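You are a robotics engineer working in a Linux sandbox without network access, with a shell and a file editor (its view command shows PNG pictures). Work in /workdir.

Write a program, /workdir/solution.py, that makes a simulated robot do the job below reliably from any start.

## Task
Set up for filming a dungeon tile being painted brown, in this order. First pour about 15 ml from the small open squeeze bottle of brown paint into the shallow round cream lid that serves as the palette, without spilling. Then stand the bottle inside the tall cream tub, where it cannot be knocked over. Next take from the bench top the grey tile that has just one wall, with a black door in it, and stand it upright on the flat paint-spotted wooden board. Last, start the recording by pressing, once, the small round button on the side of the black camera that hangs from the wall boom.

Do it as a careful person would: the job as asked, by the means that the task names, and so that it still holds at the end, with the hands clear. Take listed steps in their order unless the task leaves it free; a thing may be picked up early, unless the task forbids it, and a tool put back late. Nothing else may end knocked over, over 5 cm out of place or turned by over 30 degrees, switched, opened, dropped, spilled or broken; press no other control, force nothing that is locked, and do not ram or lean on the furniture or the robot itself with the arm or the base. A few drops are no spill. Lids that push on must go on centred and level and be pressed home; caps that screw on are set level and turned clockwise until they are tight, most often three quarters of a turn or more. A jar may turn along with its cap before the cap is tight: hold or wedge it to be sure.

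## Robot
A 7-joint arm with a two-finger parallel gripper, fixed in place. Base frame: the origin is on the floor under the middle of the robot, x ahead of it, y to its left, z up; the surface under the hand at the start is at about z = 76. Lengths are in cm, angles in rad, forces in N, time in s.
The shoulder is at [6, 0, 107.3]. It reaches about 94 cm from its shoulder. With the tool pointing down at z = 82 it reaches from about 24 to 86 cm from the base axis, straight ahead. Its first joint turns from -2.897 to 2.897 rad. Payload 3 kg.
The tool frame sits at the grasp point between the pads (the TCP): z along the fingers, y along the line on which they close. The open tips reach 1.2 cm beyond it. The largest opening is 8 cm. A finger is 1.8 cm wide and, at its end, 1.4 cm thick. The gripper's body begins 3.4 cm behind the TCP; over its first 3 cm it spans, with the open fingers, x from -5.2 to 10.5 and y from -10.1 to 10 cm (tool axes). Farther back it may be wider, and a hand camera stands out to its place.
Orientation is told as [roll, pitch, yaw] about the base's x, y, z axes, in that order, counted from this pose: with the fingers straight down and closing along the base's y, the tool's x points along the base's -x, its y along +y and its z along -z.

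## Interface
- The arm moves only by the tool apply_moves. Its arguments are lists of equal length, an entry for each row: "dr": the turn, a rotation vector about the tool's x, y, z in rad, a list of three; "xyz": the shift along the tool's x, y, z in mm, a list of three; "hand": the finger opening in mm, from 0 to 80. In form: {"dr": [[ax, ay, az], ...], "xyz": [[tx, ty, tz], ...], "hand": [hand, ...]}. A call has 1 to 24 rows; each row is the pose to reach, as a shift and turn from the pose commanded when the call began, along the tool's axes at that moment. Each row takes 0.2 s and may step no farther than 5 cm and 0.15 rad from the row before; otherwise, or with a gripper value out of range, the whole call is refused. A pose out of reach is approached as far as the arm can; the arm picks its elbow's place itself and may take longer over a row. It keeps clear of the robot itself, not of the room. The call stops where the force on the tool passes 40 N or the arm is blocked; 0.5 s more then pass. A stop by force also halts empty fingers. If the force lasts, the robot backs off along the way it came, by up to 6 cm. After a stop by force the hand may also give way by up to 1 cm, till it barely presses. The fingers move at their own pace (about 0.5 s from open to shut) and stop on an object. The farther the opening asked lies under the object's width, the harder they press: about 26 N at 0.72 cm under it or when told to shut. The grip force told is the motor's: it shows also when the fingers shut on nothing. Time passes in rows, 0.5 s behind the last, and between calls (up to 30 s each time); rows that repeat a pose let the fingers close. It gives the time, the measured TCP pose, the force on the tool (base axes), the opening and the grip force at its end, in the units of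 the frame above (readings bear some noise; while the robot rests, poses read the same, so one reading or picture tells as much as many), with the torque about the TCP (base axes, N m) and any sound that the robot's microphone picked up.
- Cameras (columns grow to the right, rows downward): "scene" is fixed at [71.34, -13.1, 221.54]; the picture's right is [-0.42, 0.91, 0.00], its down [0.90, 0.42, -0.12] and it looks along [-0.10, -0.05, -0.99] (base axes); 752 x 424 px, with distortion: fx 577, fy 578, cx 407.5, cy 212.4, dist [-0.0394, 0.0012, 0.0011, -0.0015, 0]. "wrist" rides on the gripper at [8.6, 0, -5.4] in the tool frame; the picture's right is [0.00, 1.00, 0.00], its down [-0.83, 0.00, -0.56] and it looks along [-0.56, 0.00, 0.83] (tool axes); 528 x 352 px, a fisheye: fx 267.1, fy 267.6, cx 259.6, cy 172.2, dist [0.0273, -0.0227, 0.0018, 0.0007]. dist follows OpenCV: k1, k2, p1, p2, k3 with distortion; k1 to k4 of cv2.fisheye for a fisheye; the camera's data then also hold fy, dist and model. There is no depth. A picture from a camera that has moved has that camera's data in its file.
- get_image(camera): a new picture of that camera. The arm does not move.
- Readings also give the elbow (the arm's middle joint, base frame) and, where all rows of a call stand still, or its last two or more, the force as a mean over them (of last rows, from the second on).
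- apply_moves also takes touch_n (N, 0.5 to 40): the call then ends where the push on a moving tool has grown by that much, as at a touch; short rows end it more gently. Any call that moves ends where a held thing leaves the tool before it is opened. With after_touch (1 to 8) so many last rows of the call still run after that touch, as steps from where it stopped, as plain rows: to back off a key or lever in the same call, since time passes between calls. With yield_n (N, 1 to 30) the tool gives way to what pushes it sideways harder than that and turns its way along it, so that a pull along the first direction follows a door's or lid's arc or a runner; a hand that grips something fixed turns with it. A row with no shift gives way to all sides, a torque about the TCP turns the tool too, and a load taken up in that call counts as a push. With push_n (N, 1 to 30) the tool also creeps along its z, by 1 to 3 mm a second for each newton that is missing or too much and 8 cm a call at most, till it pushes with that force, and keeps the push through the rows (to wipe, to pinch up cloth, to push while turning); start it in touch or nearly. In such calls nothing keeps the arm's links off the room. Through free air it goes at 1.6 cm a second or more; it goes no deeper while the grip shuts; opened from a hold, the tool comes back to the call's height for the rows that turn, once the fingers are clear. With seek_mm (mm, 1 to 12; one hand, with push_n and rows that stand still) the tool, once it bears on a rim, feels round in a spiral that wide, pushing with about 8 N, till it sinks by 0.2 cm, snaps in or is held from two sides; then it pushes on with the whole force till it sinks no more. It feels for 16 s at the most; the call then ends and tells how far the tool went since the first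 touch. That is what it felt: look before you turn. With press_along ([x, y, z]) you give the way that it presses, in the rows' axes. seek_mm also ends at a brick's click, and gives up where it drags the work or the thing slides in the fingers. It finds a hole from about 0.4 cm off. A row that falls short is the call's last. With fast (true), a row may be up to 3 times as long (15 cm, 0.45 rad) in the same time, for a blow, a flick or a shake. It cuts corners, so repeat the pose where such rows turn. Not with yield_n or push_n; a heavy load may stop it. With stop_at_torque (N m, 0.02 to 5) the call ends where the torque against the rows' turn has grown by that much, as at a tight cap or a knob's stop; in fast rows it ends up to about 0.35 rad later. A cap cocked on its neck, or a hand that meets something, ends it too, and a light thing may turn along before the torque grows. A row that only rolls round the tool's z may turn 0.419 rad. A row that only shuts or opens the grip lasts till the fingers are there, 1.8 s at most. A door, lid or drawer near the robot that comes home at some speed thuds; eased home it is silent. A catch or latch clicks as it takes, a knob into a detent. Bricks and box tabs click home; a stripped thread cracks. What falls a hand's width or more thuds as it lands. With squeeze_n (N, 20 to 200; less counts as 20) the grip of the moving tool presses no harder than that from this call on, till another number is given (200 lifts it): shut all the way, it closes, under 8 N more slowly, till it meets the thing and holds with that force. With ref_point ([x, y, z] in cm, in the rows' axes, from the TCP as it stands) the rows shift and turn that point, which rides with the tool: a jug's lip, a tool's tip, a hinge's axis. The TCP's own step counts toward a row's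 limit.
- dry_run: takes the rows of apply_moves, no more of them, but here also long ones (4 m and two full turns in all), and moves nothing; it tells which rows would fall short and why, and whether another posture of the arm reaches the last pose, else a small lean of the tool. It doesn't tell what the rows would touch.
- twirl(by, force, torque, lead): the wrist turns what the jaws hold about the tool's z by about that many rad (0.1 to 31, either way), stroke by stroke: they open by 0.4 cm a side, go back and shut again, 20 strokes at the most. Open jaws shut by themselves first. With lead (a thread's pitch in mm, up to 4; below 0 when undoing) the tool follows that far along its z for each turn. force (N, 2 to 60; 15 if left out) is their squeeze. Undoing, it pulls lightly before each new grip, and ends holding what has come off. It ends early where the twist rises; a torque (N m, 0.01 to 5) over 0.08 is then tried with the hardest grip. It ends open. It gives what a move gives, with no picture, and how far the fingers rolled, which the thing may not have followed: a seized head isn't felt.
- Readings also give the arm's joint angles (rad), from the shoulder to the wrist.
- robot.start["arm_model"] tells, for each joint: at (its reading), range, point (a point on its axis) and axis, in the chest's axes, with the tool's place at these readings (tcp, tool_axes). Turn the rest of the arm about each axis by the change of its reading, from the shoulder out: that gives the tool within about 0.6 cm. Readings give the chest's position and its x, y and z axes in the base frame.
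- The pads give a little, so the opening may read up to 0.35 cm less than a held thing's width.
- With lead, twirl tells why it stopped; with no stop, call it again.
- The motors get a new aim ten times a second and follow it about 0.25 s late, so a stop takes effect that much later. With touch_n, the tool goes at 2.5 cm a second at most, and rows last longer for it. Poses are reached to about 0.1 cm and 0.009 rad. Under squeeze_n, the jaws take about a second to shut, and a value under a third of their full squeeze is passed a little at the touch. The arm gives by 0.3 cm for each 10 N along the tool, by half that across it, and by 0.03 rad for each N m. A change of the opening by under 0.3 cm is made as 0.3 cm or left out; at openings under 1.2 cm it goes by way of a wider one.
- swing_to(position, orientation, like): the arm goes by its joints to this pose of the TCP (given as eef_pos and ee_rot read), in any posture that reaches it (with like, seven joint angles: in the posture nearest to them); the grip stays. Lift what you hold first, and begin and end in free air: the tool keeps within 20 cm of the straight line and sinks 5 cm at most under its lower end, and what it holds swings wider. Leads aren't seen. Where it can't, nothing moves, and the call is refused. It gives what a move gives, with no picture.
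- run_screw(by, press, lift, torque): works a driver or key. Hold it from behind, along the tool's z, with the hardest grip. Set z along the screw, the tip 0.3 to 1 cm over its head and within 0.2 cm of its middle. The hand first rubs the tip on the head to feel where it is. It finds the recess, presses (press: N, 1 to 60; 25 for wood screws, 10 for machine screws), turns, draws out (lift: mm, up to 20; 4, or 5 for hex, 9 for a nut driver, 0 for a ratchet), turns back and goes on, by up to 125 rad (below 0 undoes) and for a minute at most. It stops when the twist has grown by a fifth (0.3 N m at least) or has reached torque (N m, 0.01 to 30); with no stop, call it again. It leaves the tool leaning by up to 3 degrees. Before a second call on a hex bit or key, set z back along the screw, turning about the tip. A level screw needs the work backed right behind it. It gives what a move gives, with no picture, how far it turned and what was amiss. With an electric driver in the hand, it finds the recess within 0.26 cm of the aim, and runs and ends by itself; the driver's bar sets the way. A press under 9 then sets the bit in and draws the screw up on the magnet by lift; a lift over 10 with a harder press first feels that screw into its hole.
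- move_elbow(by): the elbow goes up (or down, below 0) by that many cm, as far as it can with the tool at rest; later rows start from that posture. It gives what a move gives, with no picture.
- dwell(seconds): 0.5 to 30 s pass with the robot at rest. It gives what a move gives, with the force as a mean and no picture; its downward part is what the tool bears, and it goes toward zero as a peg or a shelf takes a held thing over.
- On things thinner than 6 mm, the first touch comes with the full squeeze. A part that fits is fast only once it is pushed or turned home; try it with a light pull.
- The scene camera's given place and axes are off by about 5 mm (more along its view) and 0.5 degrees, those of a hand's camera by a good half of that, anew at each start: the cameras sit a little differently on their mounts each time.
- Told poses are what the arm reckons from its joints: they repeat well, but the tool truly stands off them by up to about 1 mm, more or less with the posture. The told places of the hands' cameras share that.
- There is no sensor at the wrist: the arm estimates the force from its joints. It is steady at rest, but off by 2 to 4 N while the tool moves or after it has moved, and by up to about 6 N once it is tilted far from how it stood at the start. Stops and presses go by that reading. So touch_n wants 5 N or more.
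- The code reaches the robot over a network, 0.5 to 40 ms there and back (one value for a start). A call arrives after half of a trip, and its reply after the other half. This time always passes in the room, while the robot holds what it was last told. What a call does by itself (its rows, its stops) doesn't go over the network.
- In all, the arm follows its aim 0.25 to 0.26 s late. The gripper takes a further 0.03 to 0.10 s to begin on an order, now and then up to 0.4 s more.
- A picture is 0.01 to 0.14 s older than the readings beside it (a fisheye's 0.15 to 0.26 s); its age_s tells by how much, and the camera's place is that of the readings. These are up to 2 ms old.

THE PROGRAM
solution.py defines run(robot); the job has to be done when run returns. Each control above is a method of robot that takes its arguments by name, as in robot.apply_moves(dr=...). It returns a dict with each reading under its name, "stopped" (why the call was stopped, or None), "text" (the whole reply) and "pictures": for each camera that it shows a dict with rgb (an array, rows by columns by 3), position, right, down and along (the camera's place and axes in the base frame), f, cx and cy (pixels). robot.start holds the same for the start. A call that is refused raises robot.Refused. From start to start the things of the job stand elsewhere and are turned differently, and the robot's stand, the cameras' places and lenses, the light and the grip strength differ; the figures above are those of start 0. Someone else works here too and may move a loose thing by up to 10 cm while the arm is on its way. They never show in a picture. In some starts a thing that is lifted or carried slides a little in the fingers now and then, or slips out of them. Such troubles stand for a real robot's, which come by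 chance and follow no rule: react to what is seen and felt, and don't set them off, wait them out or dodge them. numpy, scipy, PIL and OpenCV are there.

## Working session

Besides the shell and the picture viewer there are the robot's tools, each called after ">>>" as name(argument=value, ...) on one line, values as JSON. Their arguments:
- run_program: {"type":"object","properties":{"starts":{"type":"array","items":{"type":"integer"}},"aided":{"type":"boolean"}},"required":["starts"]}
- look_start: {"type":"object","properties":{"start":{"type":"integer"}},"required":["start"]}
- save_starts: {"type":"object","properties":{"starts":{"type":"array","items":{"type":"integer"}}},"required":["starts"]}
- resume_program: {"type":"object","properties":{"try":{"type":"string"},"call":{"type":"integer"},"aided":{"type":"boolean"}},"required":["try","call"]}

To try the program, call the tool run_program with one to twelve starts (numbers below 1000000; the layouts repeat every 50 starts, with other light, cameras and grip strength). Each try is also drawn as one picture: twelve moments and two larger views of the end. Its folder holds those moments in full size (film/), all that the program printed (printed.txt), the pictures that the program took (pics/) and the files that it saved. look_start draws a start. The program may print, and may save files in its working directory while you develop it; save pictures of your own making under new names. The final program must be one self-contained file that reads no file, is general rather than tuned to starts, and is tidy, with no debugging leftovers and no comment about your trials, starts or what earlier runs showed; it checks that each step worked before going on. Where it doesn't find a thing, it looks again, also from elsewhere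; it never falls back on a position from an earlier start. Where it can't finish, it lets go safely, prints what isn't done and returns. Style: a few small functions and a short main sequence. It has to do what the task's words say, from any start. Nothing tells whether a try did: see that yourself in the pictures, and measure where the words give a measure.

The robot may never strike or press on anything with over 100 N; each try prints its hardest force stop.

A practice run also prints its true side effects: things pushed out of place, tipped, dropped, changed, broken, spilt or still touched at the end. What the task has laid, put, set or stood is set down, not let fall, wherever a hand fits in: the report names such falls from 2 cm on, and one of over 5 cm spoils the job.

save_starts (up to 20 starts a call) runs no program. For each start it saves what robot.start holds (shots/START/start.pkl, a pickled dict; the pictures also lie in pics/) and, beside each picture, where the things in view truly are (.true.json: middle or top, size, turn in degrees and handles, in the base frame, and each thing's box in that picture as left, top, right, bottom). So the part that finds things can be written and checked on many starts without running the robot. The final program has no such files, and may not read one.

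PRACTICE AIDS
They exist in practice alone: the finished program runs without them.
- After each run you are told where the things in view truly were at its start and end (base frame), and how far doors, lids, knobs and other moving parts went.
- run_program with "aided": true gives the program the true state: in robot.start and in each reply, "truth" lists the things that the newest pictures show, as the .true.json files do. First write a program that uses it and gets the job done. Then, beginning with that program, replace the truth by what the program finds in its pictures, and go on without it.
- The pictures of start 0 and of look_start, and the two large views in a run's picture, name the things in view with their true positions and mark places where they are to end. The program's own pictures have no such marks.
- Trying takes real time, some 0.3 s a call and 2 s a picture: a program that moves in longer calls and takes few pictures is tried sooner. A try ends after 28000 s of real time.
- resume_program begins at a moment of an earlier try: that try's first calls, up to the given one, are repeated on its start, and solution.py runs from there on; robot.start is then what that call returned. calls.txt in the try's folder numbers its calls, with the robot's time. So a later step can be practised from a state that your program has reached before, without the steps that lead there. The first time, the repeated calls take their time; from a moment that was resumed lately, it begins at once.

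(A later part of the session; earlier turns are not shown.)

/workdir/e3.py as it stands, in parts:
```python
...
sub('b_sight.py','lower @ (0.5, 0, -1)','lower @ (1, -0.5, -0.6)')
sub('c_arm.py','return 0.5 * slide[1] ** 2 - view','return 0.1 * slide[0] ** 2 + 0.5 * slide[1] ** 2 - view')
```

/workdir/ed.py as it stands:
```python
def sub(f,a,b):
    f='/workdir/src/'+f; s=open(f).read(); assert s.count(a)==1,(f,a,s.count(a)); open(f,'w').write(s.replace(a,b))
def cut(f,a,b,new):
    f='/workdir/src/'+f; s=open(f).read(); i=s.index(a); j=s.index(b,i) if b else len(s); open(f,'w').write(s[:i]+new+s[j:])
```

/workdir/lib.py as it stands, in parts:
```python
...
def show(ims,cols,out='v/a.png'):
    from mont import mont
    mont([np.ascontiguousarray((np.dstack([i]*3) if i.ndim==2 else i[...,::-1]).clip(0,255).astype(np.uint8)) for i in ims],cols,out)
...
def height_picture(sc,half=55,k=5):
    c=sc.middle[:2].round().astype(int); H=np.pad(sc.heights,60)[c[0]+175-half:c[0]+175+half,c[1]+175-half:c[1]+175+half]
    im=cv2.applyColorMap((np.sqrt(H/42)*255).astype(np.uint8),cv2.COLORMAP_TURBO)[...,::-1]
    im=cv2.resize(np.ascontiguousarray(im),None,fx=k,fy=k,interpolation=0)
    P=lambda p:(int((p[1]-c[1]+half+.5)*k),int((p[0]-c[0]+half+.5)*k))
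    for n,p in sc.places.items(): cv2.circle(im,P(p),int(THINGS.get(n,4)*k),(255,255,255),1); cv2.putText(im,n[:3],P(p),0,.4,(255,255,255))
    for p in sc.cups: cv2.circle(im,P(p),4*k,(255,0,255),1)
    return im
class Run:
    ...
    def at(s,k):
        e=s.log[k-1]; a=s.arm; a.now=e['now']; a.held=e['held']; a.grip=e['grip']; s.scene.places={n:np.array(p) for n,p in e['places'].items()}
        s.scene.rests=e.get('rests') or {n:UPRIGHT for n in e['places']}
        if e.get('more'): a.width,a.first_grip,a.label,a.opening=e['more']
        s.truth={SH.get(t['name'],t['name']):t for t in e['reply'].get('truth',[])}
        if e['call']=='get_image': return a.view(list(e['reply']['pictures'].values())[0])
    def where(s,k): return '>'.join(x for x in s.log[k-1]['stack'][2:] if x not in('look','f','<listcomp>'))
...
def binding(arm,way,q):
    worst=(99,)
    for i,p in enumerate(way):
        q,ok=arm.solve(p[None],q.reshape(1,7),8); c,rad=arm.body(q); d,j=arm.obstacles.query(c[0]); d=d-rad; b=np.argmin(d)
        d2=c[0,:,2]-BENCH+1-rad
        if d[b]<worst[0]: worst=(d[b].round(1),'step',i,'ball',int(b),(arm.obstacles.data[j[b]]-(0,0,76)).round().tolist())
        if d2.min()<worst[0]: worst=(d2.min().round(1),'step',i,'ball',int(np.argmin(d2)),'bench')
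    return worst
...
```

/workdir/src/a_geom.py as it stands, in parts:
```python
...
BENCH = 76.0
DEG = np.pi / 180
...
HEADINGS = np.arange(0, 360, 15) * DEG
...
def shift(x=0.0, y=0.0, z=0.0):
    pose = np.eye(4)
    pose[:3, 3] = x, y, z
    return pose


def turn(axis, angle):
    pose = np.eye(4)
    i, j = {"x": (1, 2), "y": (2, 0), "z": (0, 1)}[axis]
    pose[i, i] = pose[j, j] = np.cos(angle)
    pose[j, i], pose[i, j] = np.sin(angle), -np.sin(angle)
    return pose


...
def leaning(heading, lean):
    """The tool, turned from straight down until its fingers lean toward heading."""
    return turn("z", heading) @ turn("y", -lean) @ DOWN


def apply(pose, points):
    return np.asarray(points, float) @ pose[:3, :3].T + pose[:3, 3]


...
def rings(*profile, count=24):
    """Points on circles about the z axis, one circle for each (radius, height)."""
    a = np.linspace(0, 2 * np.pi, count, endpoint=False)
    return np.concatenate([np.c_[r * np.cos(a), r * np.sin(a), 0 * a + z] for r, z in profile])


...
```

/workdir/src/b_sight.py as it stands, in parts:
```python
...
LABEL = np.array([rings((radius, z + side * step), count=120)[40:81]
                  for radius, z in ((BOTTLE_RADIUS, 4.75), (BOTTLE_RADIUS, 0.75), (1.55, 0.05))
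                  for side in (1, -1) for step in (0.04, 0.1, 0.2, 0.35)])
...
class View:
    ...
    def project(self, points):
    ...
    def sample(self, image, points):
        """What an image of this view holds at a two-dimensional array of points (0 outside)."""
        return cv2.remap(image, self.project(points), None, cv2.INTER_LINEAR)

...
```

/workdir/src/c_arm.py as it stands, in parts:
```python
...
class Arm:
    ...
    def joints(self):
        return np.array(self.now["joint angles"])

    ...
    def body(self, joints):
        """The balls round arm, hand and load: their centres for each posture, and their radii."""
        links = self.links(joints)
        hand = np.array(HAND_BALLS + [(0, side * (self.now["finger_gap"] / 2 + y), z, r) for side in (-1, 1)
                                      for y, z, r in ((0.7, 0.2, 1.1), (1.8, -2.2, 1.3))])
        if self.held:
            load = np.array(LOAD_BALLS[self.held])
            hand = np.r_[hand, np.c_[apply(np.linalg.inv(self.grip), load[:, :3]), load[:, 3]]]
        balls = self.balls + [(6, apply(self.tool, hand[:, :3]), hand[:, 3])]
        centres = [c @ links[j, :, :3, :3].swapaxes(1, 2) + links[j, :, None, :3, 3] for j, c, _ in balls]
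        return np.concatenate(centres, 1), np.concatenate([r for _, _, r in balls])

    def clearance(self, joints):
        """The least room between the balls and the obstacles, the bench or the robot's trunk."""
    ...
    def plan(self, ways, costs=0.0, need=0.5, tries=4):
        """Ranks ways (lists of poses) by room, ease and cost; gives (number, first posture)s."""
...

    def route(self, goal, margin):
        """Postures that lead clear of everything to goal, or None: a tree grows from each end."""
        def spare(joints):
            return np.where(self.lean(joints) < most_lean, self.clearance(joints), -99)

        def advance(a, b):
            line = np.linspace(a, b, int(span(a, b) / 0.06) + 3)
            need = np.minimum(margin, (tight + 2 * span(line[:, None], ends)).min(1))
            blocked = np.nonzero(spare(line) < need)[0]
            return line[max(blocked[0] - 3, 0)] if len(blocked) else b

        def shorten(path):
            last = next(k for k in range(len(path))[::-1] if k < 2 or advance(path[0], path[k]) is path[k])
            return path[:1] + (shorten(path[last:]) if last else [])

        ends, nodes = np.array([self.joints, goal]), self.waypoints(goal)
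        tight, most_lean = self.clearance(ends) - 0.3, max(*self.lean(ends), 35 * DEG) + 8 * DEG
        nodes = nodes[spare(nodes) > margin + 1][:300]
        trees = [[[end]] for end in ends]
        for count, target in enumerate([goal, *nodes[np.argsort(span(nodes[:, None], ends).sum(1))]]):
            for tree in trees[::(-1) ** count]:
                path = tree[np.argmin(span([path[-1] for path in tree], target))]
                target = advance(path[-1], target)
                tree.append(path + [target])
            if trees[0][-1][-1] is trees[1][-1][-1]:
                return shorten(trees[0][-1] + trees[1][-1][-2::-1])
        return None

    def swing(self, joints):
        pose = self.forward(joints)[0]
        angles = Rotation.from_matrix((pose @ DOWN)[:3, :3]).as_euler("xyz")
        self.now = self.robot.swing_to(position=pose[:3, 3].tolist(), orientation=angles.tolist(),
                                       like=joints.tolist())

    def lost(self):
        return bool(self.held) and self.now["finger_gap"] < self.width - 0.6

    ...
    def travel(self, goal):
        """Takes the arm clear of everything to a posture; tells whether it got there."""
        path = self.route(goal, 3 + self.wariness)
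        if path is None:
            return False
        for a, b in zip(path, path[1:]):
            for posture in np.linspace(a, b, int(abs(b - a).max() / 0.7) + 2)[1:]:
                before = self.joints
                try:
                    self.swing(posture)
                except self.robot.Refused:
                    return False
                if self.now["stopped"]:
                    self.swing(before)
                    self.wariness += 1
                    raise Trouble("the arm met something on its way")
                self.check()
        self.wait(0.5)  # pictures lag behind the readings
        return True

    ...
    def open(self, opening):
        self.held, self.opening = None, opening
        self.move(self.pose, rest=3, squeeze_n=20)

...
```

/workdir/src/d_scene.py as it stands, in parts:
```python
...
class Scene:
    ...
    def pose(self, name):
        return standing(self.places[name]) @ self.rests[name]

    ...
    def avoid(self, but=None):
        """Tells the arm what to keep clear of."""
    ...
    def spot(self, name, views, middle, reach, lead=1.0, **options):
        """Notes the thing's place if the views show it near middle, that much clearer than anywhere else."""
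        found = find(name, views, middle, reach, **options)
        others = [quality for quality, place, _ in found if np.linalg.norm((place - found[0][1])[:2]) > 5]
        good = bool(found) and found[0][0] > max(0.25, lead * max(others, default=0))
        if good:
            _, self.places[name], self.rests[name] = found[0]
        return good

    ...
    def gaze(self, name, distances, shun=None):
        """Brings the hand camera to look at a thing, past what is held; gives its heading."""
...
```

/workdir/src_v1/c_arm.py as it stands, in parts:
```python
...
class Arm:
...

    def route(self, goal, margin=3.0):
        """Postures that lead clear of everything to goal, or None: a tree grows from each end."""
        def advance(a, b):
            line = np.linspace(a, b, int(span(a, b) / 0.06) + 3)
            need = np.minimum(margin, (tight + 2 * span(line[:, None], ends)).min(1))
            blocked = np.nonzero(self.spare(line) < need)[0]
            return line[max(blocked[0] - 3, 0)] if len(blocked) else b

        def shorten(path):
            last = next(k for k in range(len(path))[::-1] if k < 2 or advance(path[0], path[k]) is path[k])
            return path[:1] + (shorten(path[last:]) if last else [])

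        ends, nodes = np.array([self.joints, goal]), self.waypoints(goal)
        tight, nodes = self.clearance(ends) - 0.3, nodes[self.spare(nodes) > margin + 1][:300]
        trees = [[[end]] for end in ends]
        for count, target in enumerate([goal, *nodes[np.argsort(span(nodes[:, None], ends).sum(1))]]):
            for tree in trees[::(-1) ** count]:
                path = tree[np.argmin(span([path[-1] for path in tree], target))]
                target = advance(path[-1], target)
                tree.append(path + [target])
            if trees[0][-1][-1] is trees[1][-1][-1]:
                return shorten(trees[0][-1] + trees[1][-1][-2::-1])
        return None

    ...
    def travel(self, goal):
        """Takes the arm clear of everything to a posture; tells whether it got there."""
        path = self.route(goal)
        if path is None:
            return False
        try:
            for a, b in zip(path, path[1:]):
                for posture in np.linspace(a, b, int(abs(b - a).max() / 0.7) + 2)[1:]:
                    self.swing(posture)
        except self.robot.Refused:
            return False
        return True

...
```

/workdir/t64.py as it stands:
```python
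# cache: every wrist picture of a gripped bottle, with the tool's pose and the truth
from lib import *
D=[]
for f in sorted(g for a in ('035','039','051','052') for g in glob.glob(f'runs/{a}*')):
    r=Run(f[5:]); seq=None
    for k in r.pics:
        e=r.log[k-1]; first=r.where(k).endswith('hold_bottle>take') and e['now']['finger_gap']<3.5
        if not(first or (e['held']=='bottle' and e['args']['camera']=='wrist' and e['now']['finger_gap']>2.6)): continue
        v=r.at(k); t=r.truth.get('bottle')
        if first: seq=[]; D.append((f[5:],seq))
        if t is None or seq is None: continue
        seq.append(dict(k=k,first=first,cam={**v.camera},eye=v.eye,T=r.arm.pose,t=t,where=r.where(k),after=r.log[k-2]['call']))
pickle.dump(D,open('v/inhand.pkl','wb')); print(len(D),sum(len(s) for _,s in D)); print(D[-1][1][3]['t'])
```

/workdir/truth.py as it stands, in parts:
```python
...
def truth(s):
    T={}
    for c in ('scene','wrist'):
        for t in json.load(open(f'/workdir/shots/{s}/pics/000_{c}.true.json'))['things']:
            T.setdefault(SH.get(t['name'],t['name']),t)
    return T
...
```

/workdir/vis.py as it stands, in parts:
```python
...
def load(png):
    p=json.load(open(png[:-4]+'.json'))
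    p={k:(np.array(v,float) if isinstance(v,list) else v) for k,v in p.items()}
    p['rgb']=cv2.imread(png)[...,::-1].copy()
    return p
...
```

```bash
cd /workdir; export OMP_NUM_THREADS=1 OPENBLAS_NUM_THREADS=1; cat o1.txt
cat > t79.py <<'E'
from lib import *
r=Run(sys.argv[1]); a,b=map(int,sys.argv[2:4]); last=None
for k in range(a,min(b,len(r.log))+1):
    e=r.log[k-1]; w=r.where(k)
    line=f"{e['call'][:5]} {w[-60:]} held={e['held']}"
    if line!=last: print(k,line,np.round(e['now']['eef_pos']),e['now']['stopped'] and e['now']['stopped'][:30] or '')
    last=line
E
python3 t79.py 054_start26 22 103
```

```text
034  11 cam 60/-6 boa 81/-72 bot 55/16 lid 77/1 tub 78/-66 til 52/25
035  13 cam 72/21 boa 83/-74 bot 53/20 lid 75/42 tub 71/-49 til 60/32
034  14 cam 64/0 boa 81/-76 bot 55/8 lid 69/42 tub 76/-67 til 48/29
034  15 cam 60/0 boa 82/19 bot 51/26 lid 75/50 tub 73/-67 til 56/22
034  16 cam 60/-26 boa 79/0 bot 44/16 lid 69/36 tub 76/-69 til 63/38
035   8 cam 53/0 boa 81/-74 bot 45/17 lid 78/44 tub 68/-66 til 55/21
035  17 cam 53/23 boa 81/-73 bot 47/9 lid 61/33 tub 72/-66 til 60/45
039  18 cam 61/-29 boa 81/-76 bot 52/18 lid 68/40 tub 69/-49 til 52/16
035  19 cam 58/0 boa 80/-71 bot 57/26 lid 79/47 tub 68/-64 til 55/31
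035   2 cam 58/-16 boa 80/28 bot 45/22 lid 75/46 tub 64/-64 til 42/25
039  20 cam 51/-11 boa 80/-17 bot 48/-42 lid 67/-17 tub 67/-75 til 43/37
039  21 cam 53/0 boa 80/-18 bot 58/13 lid 70/4 tub 67/-65 til 53/29
053  22 cam 43/6 boa 82/-78 bot 56/26 lid 71/41 tub 61/-43 til 51/25
039  23 cam 65/11 boa 81/-49 bot 56/10 lid 67/43 tub 66/-26 til 58/34
039  25 cam 54/-24 boa 80/0 bot 55/19 lid 72/43 tub 79/-30 til 44/9
039  26 cam 70/19 boa 82/-77 bot 57/8 lid 74/20 tub 76/-60 til 60/35
039  27 cam 54/-14 boa 81/-72 bot 43/30 lid 67/45 tub 66/-63 til 48/29
051 133 cam 43/-6 boa 81/12 bot 49/21 lid 80/-4 tub 65/-52 til 49/18
051 234 cam 40/-4 boa 83/21 bot 48/25 lid 70/41 tub 65/-65 til 53/16
053  28 cam 47/3 boa 81/0 bot 61/20 lid 78/5 tub 65/-51 til 56/37
053  29 cam 57/-35 boa 83/-72 bot 54/18 lid 72/-6 tub 72/-58 til 61/27
053  30 cam 64/43 boa 79/0 bot 50/13 lid 67/43 tub 73/-67 til 66/24
053  31 cam 68/-16 boa 83/-71 bot 52/28 lid 73/-6 tub 80/-71 til 49/27
053  32 cam 61/0 boa 83/-66 bot 52/19 lid 67/47 tub 65/-57 til 57/5
051 335 cam 65/8 boa 80/-76 bot 60/8 lid 76/-1 tub 80/-71 til 59/31
052 121 cam 62/-13 boa 82/0 bot 59/18 lid 73/44 tub 73/-63 til 55/24
052 223 cam 68/17 boa 82/-42 bot 59/-9 lid 70/41 tub 78/-74 til 56/22
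052 325 cam 48/-15 boa 81/0 bot 57/17 lid 78/47 tub 73/-49 til 48/38
053  33 cam 60/9 boa 80/21 bot 50/26 lid 77/46 tub 68/-51 til 47/24
052  36 cam 64/4 boa 82/0 bot 56/15 lid 77/45 tub 71/-29 til 48/17
052  37 cam 57/-18 boa 83/-73 bot 53/14 lid 74/45 tub 76/-36 til 59/11
052  38 cam 30/29!2 boa 83/-79 bot 53/21 lid 75/44 tub 59/-57 til 58/36
053  34 cam 62/0 boa 80/-77 bot 48/21 lid 70/43 tub 71/-23 til 60/18
22 apply pour>attempt>pour_portion>hold_bottle>take>move held=None [66. 41. 88.] 
23 get_i pour>attempt>pour_portion>hold_bottle>take>confirm held=None [66. 41. 88.] 
24 apply pour>attempt>pour_portion>hold_bottle>take>move held=None [67. 44. 84.] 
25 apply pour>attempt>pour_portion>hold_bottle>take>open>move held=None [67. 44. 84.] 
26 get_i pour>attempt>pour_portion>hold_bottle>take held=None [67. 44. 84.] 
27 apply pour>attempt>pour_portion>hold_bottle>take>move held=bottle [67. 44. 90.] 
28 swing pour>attempt>pour_portion>reach>go>travel>swing held=bottle [64. 31. 90.] the held thing left the tool; 
30 apply pour>attempt>free_hand>open>move held=None [67. 44. 90.] 
31 swing pour>attempt>free_hand>search>gaze>go>travel>swing held=None [68. 45. 93.] 
33 dwell pour>attempt>free_hand>search>gaze>go>travel>wait held=None [71. 37. 94.] 
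34 get_i pour>attempt>free_hand>search held=None [71. 37. 94.] 
36 swing pour>attempt>free_hand>search>gaze>go>travel>swing held=None [69. 38. 94.] 
41 dwell pour>attempt>free_hand>search>gaze>go>travel>wait held=None [57. 42. 95.] 
42 get_i pour>attempt>free_hand>search held=None [57. 42. 95.] 
44 apply pour>attempt>pour_portion>hold_bottle>take>open>move held=None [57. 42. 95.] 
45 swing >attempt>pour_portion>hold_bottle>take>reach>go>travel>swing held=None [56. 42. 94.] 
51 dwell r>attempt>pour_portion>hold_bottle>take>reach>go>travel>wait held=None [59. 29. 92.] 
52 get_i pour>attempt>pour_portion>hold_bottle>take>reach>confirm held=None [59. 29. 92.] 
53 apply pour>attempt>pour_portion>hold_bottle>take>move held=None [61. 32. 87.] 
54 get_i pour>attempt>pour_portion>hold_bottle>take>confirm held=None [61. 32. 87.] 
55 apply pour>attempt>pour_portion>hold_bottle>take>move held=None [63. 36. 84.] 
56 apply pour>attempt>pour_portion>hold_bottle>take>open>move held=None [63. 36. 84.] 
57 get_i pour>attempt>pour_portion>hold_bottle>take held=None [63. 36. 84.] 
58 apply pour>attempt>pour_portion>hold_bottle>take>move held=bottle [63. 36. 90.] 
59 swing pour>attempt>free_hand>go>travel>swing held=bottle [63. 36. 90.] 
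60 dwell pour>attempt>free_hand>go>travel>wait held=bottle [63. 36. 90.] 
61 apply pour>attempt>free_hand>set_down>move held=bottle [63. 36. 87.] 
63 apply pour>attempt>free_hand>set_down>open>move held=None [63. 36. 84.] 
64 apply pour>attempt>free_hand>set_down>move held=None [63. 36. 88.] 
66 apply pour>attempt>pour_portion>hold_bottle>take>open>move held=None [61. 31. 93.] 
67 swing >attempt>pour_portion>hold_bottle>take>reach>go>travel>swing held=None [59. 29. 92.] 
68 dwell r>attempt>pour_portion>hold_bottle>take>reach>go>travel>wait held=None [59. 29. 92.] 
69 get_i pour>attempt>pour_portion>hold_bottle>take>reach>confirm held=None [59. 29. 92.] 
70 apply pour>attempt>pour_portion>hold_bottle>take>move held=None [62. 32. 87.] 
71 get_i pour>attempt>pour_portion>hold_bottle>take>confirm held=None [62. 32. 87.] 
72 apply pour>attempt>pour_portion>hold_bottle>take>move held=None [63. 36. 84.] 
73 apply pour>attempt>pour_portion>hold_bottle>take>open>move held=None [63. 36. 84.] 
74 get_i pour>attempt>pour_portion>hold_bottle>take held=None [63. 36. 84.] 
75 apply pour>attempt>pour_portion>hold_bottle>take>move held=bottle [63. 36. 90.] 
76 swing pour>attempt>free_hand>go>travel>swing held=bottle [63. 36. 90.] 
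77 dwell pour>attempt>free_hand>go>travel>wait held=bottle [63. 36. 90.] 
78 apply pour>attempt>free_hand>set_down>move held=bottle [63. 36. 86.] 
80 apply pour>attempt>free_hand>set_down>open>move held=None [63. 36. 84.] 
81 apply pour>attempt>free_hand>set_down>move held=None [63. 36. 88.] 
83 apply pour>attempt>pour_portion>hold_bottle>take>open>move held=None [61. 31. 93.] 
84 swing >attempt>pour_portion>hold_bottle>take>reach>go>travel>swing held=None [59. 29. 92.] 
85 dwell r>attempt>pour_portion>hold_bottle>take>reach>go>travel>wait held=None [59. 29. 92.] 
86 get_i pour>attempt>pour_portion>hold_bottle>take>reach>confirm held=None [59. 29. 92.] 
87 apply pour>attempt>pour_portion>hold_bottle>take>move held=None [62. 32. 87.] 
88 get_i pour>attempt>pour_portion>hold_bottle>take>confirm held=None [62. 32. 87.] 
89 apply pour>attempt>pour_portion>hold_bottle>take>move held=None [63. 36. 84.] 
90 apply pour>attempt>pour_portion>hold_bottle>take>open>move held=None [63. 36. 84.] 
91 get_i pour>attempt>pour_portion>hold_bottle>take held=None [63. 36. 84.] 
92 apply pour>attempt>pour_portion>hold_bottle>take>move held=bottle [63. 36. 90.] 
93 swing attempt>withdraw>free_hand>go>travel>swing held=bottle [63. 36. 90.] 
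94 dwell attempt>withdraw>free_hand>go>travel>wait held=bottle [63. 36. 90.] 
95 apply attempt>withdraw>free_hand>set_down>move held=bottle [63. 36. 86.] 
97 apply attempt>withdraw>free_hand>set_down>open>move held=None [63. 36. 84.] 
98 apply attempt>withdraw>free_hand>set_down>move held=None [63. 36. 88.] 
100 swing attempt>withdraw>travel>swing held=None [ 55.  35. 110.] 
103 dwell attempt>withdraw>travel>wait held=None [ 36.  14. 123.] 
```

```bash
cd /workdir; export OMP_NUM_THREADS=1 OPENBLAS_NUM_THREADS=1
cat > t80.py <<'E'
from lib import *
r=Run('054_start26'); r.at(58); scene,arm=r.scene,r.arm; scene.avoid()
print(arm.joints,arm.clearance(arm.joints[None]),binding(arm,[arm.pose],arm.joints),scene.rests['bottle'][2,3])
target=(*scene.places['lid'][:2],78)
options=list(product(HEADINGS,(40*DEG,50*DEG,62*DEG),(21,26,32),(-0.45,0.45)))
ranked=arm.plan([[arm.gaze(target,*o)] for o in options],0,1.5,2); print(len(ranked))
for m in (3,4):
    print(m,[arm.route(q,m) is not None for n,q in ranked[:6]])
show([height_picture(scene)],1)
E
python3 t80.py
```

```text
[ 0.487  0.489  0.101  1.955  1.677  0.3   -2.053] [4.5] (np.float64(6.1), 'step', 0, 'ball', 33, [70.0, 35.0, 3.0]) 0.0
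568
3 [True, True, True, True, True, True]
4 [False, False, False, False, False, False]
```

```bash
cd /workdir; export OMP_NUM_THREADS=1 OPENBLAS_NUM_THREADS=1
python3 - <<'E'
from ed import *
sub('c_arm.py','path = self.route(goal, 3 + self.wariness)','path = self.route(goal)')
sub('c_arm.py','def route(self, goal, margin):','def route(self, goal, margin=3.0):')
sub('c_arm.py','''                if self.now["stopped"]:
                    self.swing(before)''','''                if self.now["stopped"] and not self.lost():
                    self.swing(before)''')
sub('d_scene.py','found[0][0] > max(0.25, lead * max(others, default=0))','found[0][0] > lead * max(others + [0.3 if name == "camera" else 0.23])')
E
grep -E "slide|inhand" runs/054_start37/notes.txt | head -20
cat > t81.py <<'E'
from lib import *
note=brief=lambda *a:None
ims=[]
for f,ks in eval(sys.argv[1]):
    r=Run(f)
    if ks is None: ks=[k for k in r.pics if r.log[k-1]['now']['finger_gap']<3.5 and r.log[k-1]['now']['finger_gap']>2.6]; print(f,ks); continue
    for k in ks:
        v=r.at(k); im=cv2.resize((v.rgb*1.3).clip(0,255).astype(np.uint8),None,fx=2,fy=2,interpolation=cv2.INTER_CUBIC); g=r.log[k]['grip']; P=r.arm.pose@np.linalg.inv(g)
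        for z in (4.75,0.75,0.05): 
            for p in v.project(apply(P,rings((1.6,z),count=120)[30:91:5])): cv2.circle(im,tuple((p*2+0.5).round().astype(int).tolist()),1,(255,0,255),-1)
        c=im[60:620,370:680].copy(); cv2.putText(c,f"{f[9:]} {k} est {np.degrees(np.arccos(P[2,2])):.1f} true {r.truth.get('bottle',{}).get('tilt')}",(5,14),0,0.5,(255,255,0)); ims.append(c)
if ims: show(ims,5)
E
python3 t81.py "[('054_start37',None),('054_start27',None)]"
```

```text
slide [-0.19 -0.06  0.05  0.  ] -0.8
slide [-0.01 -0.05  0.03  0.  ] -0.73
inhand 62 [-0.03 -0.02  0.    0.02]
slide [ 0.   -0.04  0.6   9.03] -0.49
inhand 64 [-0.06  0.03 -0.78  1.  ]
slide [ 0.   -0.13  0.59  9.24] -0.51
inhand 67 [-0.07  0.09 -0.68  1.02]
slide [ 0.   -0.09  0.63  9.48] -0.51
inhand 69 [-0.08  0.09 -0.72  1.05]
slide [ 0.   -0.09  0.62  9.47] -0.51
inhand 74 [-0.06 -0.02 -0.75  1.05]
slide [ 0.   -0.13 -0.08  0.8 ] -0.6
inhand 80 [0.01 0.03 0.12 0.09]
slide [ 0.   -0.04  0.02  0.52] -0.63
inhand 82 [-0.04  0.04 -0.01  0.08]
slide [ 0.   -0.08 -0.02  0.44] -0.63
inhand 103 [ 0.19  0.12 -0.04 -0.03]
inhand 105 [ 0.12  0.09 -0.1  -0.03]
054_start37 [27, 54, 62, 64, 67, 69, 74, 80, 82]
054_start27 [26, 41, 43, 46, 48, 53, 60, 68, 70, 73, 76, 81, 88, 97, 124, 138, 140, 143, 145, 150, 160, 184]
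```

```bash
cd /workdir; export OMP_NUM_THREADS=1 OPENBLAS_NUM_THREADS=1
python3 t81.py "[('054_start37',[54,62,64,67,80]),('054_start27',[26,48,76,124,145])]"
```

```text
(no output)
```

View /workdir/v/a.png

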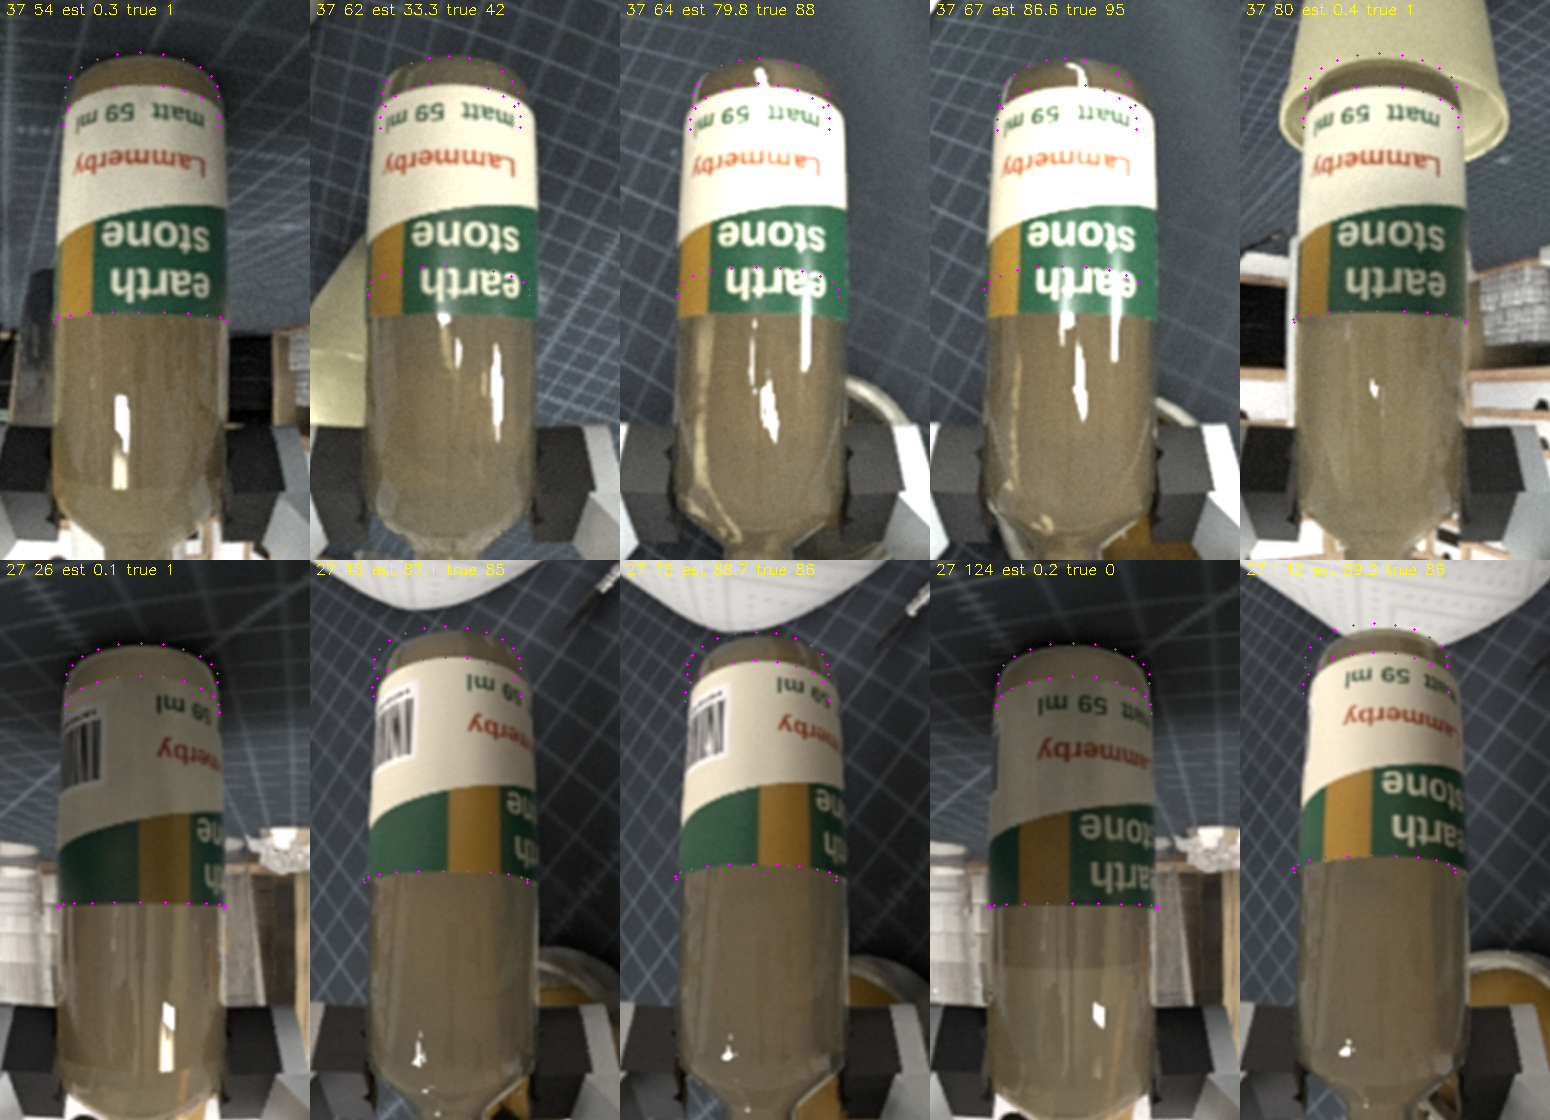

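```bash
cd /workdir; export OMP_NUM_THREADS=1 OPENBLAS_NUM_THREADS=1
sed -i "s/('035','039','051','052')/('035','039','051','052','053','054')/" t64.py; python3 t64.py | head -1
cat > t82.py <<'E'
from lib import *
D=pickle.load(open('v/inhand.pkl','rb'))
class V(View):
    def __init__(s,e):
        s.camera=e['cam']; s.eye=e['eye']; s.axes=np.array([s.camera[k] for k in('right','down','along')]); s.rgb=s.camera['rgb'].astype(np.float32)
def label(v,b,ub):
    c=np.log(v.sample(v.rgb,apply(b,LABEL))+8).reshape(3,2,-1,3); up,lo,ft=c[:,0]-c[:,1]
    e=np.tanh(2.5*np.array([up@(1,-1,-ub),lo@(-0.5,0,1),ft[:,0]]))
    return e[:3 if b[2,3]<BENCH+0.8 and b[2,2]>0.995 else 2].mean()
Z=np.linspace(0.8,6.2,28); ST=np.array([1,-1])[:,None,None,None]*np.array((0.03,0.07))[:,None]+1.6
def flanks(v,b):
    eye=(v.eye-b[:3,3])@b[:3,:3]
    a=np.arctan2(eye[1],eye[0])+np.array([-1,1])[:,None,None]*np.arccos(1.6/np.hypot(*eye[:2]))
    P=np.stack(np.broadcast_arrays(ST*np.cos(a),ST*np.sin(a),Z),-1)
    c=np.log(v.sample(v.rgb,apply(b,P.reshape(2,-1,3)))+8)
    return np.tanh(1.5*np.linalg.norm(c[0]-c[1],axis=1)).mean()
def track(seq,ub=0,k=0,w=0,px=1):
    out=[]
    for e in seq:
        v=V(e); T=e['T']
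        if e['first']: first=shift(z=8)@leaning(0,np.arccos(-T[2,2])); last=np.zeros(4); ranges=(np.arange(-1.2,1.3,0.2),(-0.15,0.15),np.arange(-0.3,0.4,0.1),[0])
        else: ranges=([0],(-0.15,0.15),np.arange(-0.4,1.5,0.2),np.arange(-9,40,3)*DEG)
        kk=0 if e['first'] else k
        grip=lambda s:shift(s[0]+kk*s[2],s[1],s[2])@first@turn('y',s[3])
        mis=lambda s:0.1*s[0]**2+0.5*s[1]**2+0.3*(s[3]-last[3])**2-label(v,T@np.linalg.inv(grip(s)),ub)
        S=np.array(list(product(*ranges))); vals=np.array([mis(s) for s in S]); st=S[vals.argmin()]
        b=minimize(mis,st,method='Nelder-Mead',options={'initial_simplex':[st,*st+np.diag(np.ptp(S,axis=0)/20)],'xatol':2e-3})
        far=(abs(S[:,3]-b.x[3])>6*DEG)|(abs(S[:,0]-b.x[0])>0.6); rival=vals[far].min(); x=b.x; g=grip(x)
        if w:
            G=lambda s:grip(x+s[:4]*(1,1,1,0 if e['first'] else 1))@turn('x',s[4])
            def mis2(s):
                P=T@np.linalg.inv(G(s)); return px*s[0]**2*(not e['first'])-label(v,P,ub)-w*flanks(v,P)
            st=min(([dx,dy,0,0,dr] for dx in(0,) for dy in(-0.15,-0.075,0,0.075,0.15) for dr in(-0.03,-0.015,0,0.015,0.03)),key=lambda s:mis2(np.array(s))); st=np.array(st,float)
            s=minimize(mis2,st,method='Nelder-Mead',options={'initial_simplex':[st,*st+np.diag([0.12,0.04,0.04,0.015,0.01])],'xatol':2e-3}).x
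            x=x+s[:4]*(1,1,1,0 if e['first'] else 1)
        g=grip(x*(1,0,1,1))
        if e['first']: first=g
        else: last=x
        P=T@np.linalg.inv(g); t=e['t']
        out.append((e['k'],np.degrees(np.arccos(min(1,P[2,2])))-t['tilt'],np.linalg.norm(apply(P,(0,0,5.05))-t['centre']),b.fun,rival,x[3]/DEG,'watch' in e['where'] and 'pour' in e['where'] and t['tilt']>78,x[2]))
    return np.array(out)
if __name__=='__main__':
  for opt in eval(sys.argv[1]):
    R=[(f,track(s,**opt)) for f,s in D if s]
    A=np.concatenate([r for _,r in R]); w=(A[:,6]>0)&(A[:,2]<0.75); sl=w&((A[:,5]>3)|(A[:,7]>0.25))
    print(opt,'gross',int((A[:,2]>0.75).sum()),'tilt still',A[w&~sl,1].mean().round(2),A[w&~sl,1].std().round(2),'slid',A[sl,1].mean().round(2),A[sl,1].std().round(2),'range',A[w,1].min().round(1),A[w,1].max().round(1),'score',np.percentile(-A[:,3],[0,2,50]).round(2),'margin',np.percentile(A[:,4]-A[:,3],[0,2,10,50]).round(2))
    print('   ',[(f,r[r[:,2]>0.75,0].astype(int).tolist()[:5]) for f,r in R if (r[:,2]>0.75).any()],flush=True)
E
(timeout 560 python3 t82.py "[dict(),dict(ub=0.5,k=0.8),dict(ub=0.5,k=0.6,w=1,px=0.5)]" > o1.txt 2>&1 & timeout 560 python3 t82.py "[dict(ub=0.5),dict(ub=0.3,k=0.5),dict(ub=0.5,k=0.6,w=1,px=0)]" > o2.txt 2>&1; wait); cat o1.txt o2.txt
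```

```text
76 852
{} gross 4 tilt still 0.64 0.83 slid 1.33 0.97 range -1.1 3.8 score [0.3  0.35 0.63] margin [0.01 0.16 0.21 0.3 ]
    [('054_start37', [62, 64, 67, 69])]
{'ub': 0.5, 'k': 0.8} gross 1 tilt still 0.87 1.0 slid 0.75 0.58 range -1.2 4.2 score [0.22 0.29 0.62] margin [0.04 0.09 0.17 0.29]
    [('054_start36', [134])]
{'ub': 0.5, 'k': 0.6, 'w': 1, 'px': 0.5} gross 4 tilt still 0.92 1.09 slid 1.11 0.76 range -1.0 5.2 score [0.21 0.29 0.62] margin [0.04 0.09 0.16 0.29]
    [('039_start27', [91]), ('054_start36', [106, 109, 134])]
{'ub': 0.5} gross 2 tilt still 0.86 0.89 slid 1.64 1.04 range -1.1 4.0 score [0.22 0.29 0.62] margin [0.04 0.1  0.18 0.29]
    [('039_start27', [51]), ('054_start27', [53])]
{'ub': 0.3, 'k': 0.5} gross 0 tilt still 0.73 0.89 slid 0.86 0.65 range -1.1 4.0 score [0.25 0.32 0.62] margin [0.06 0.13 0.21 0.3 ]
    []
{'ub': 0.5, 'k': 0.6, 'w': 1, 'px': 0} gross 6 tilt still 0.83 1.14 slid 0.92 0.88 range -1.4 5.2 score [0.21 0.29 0.62] margin [0.04 0.1  0.17 0.29]
    [('039_start27', [91]), ('053_start31', [39, 85]), ('054_start36', [106, 109, 134])]
```

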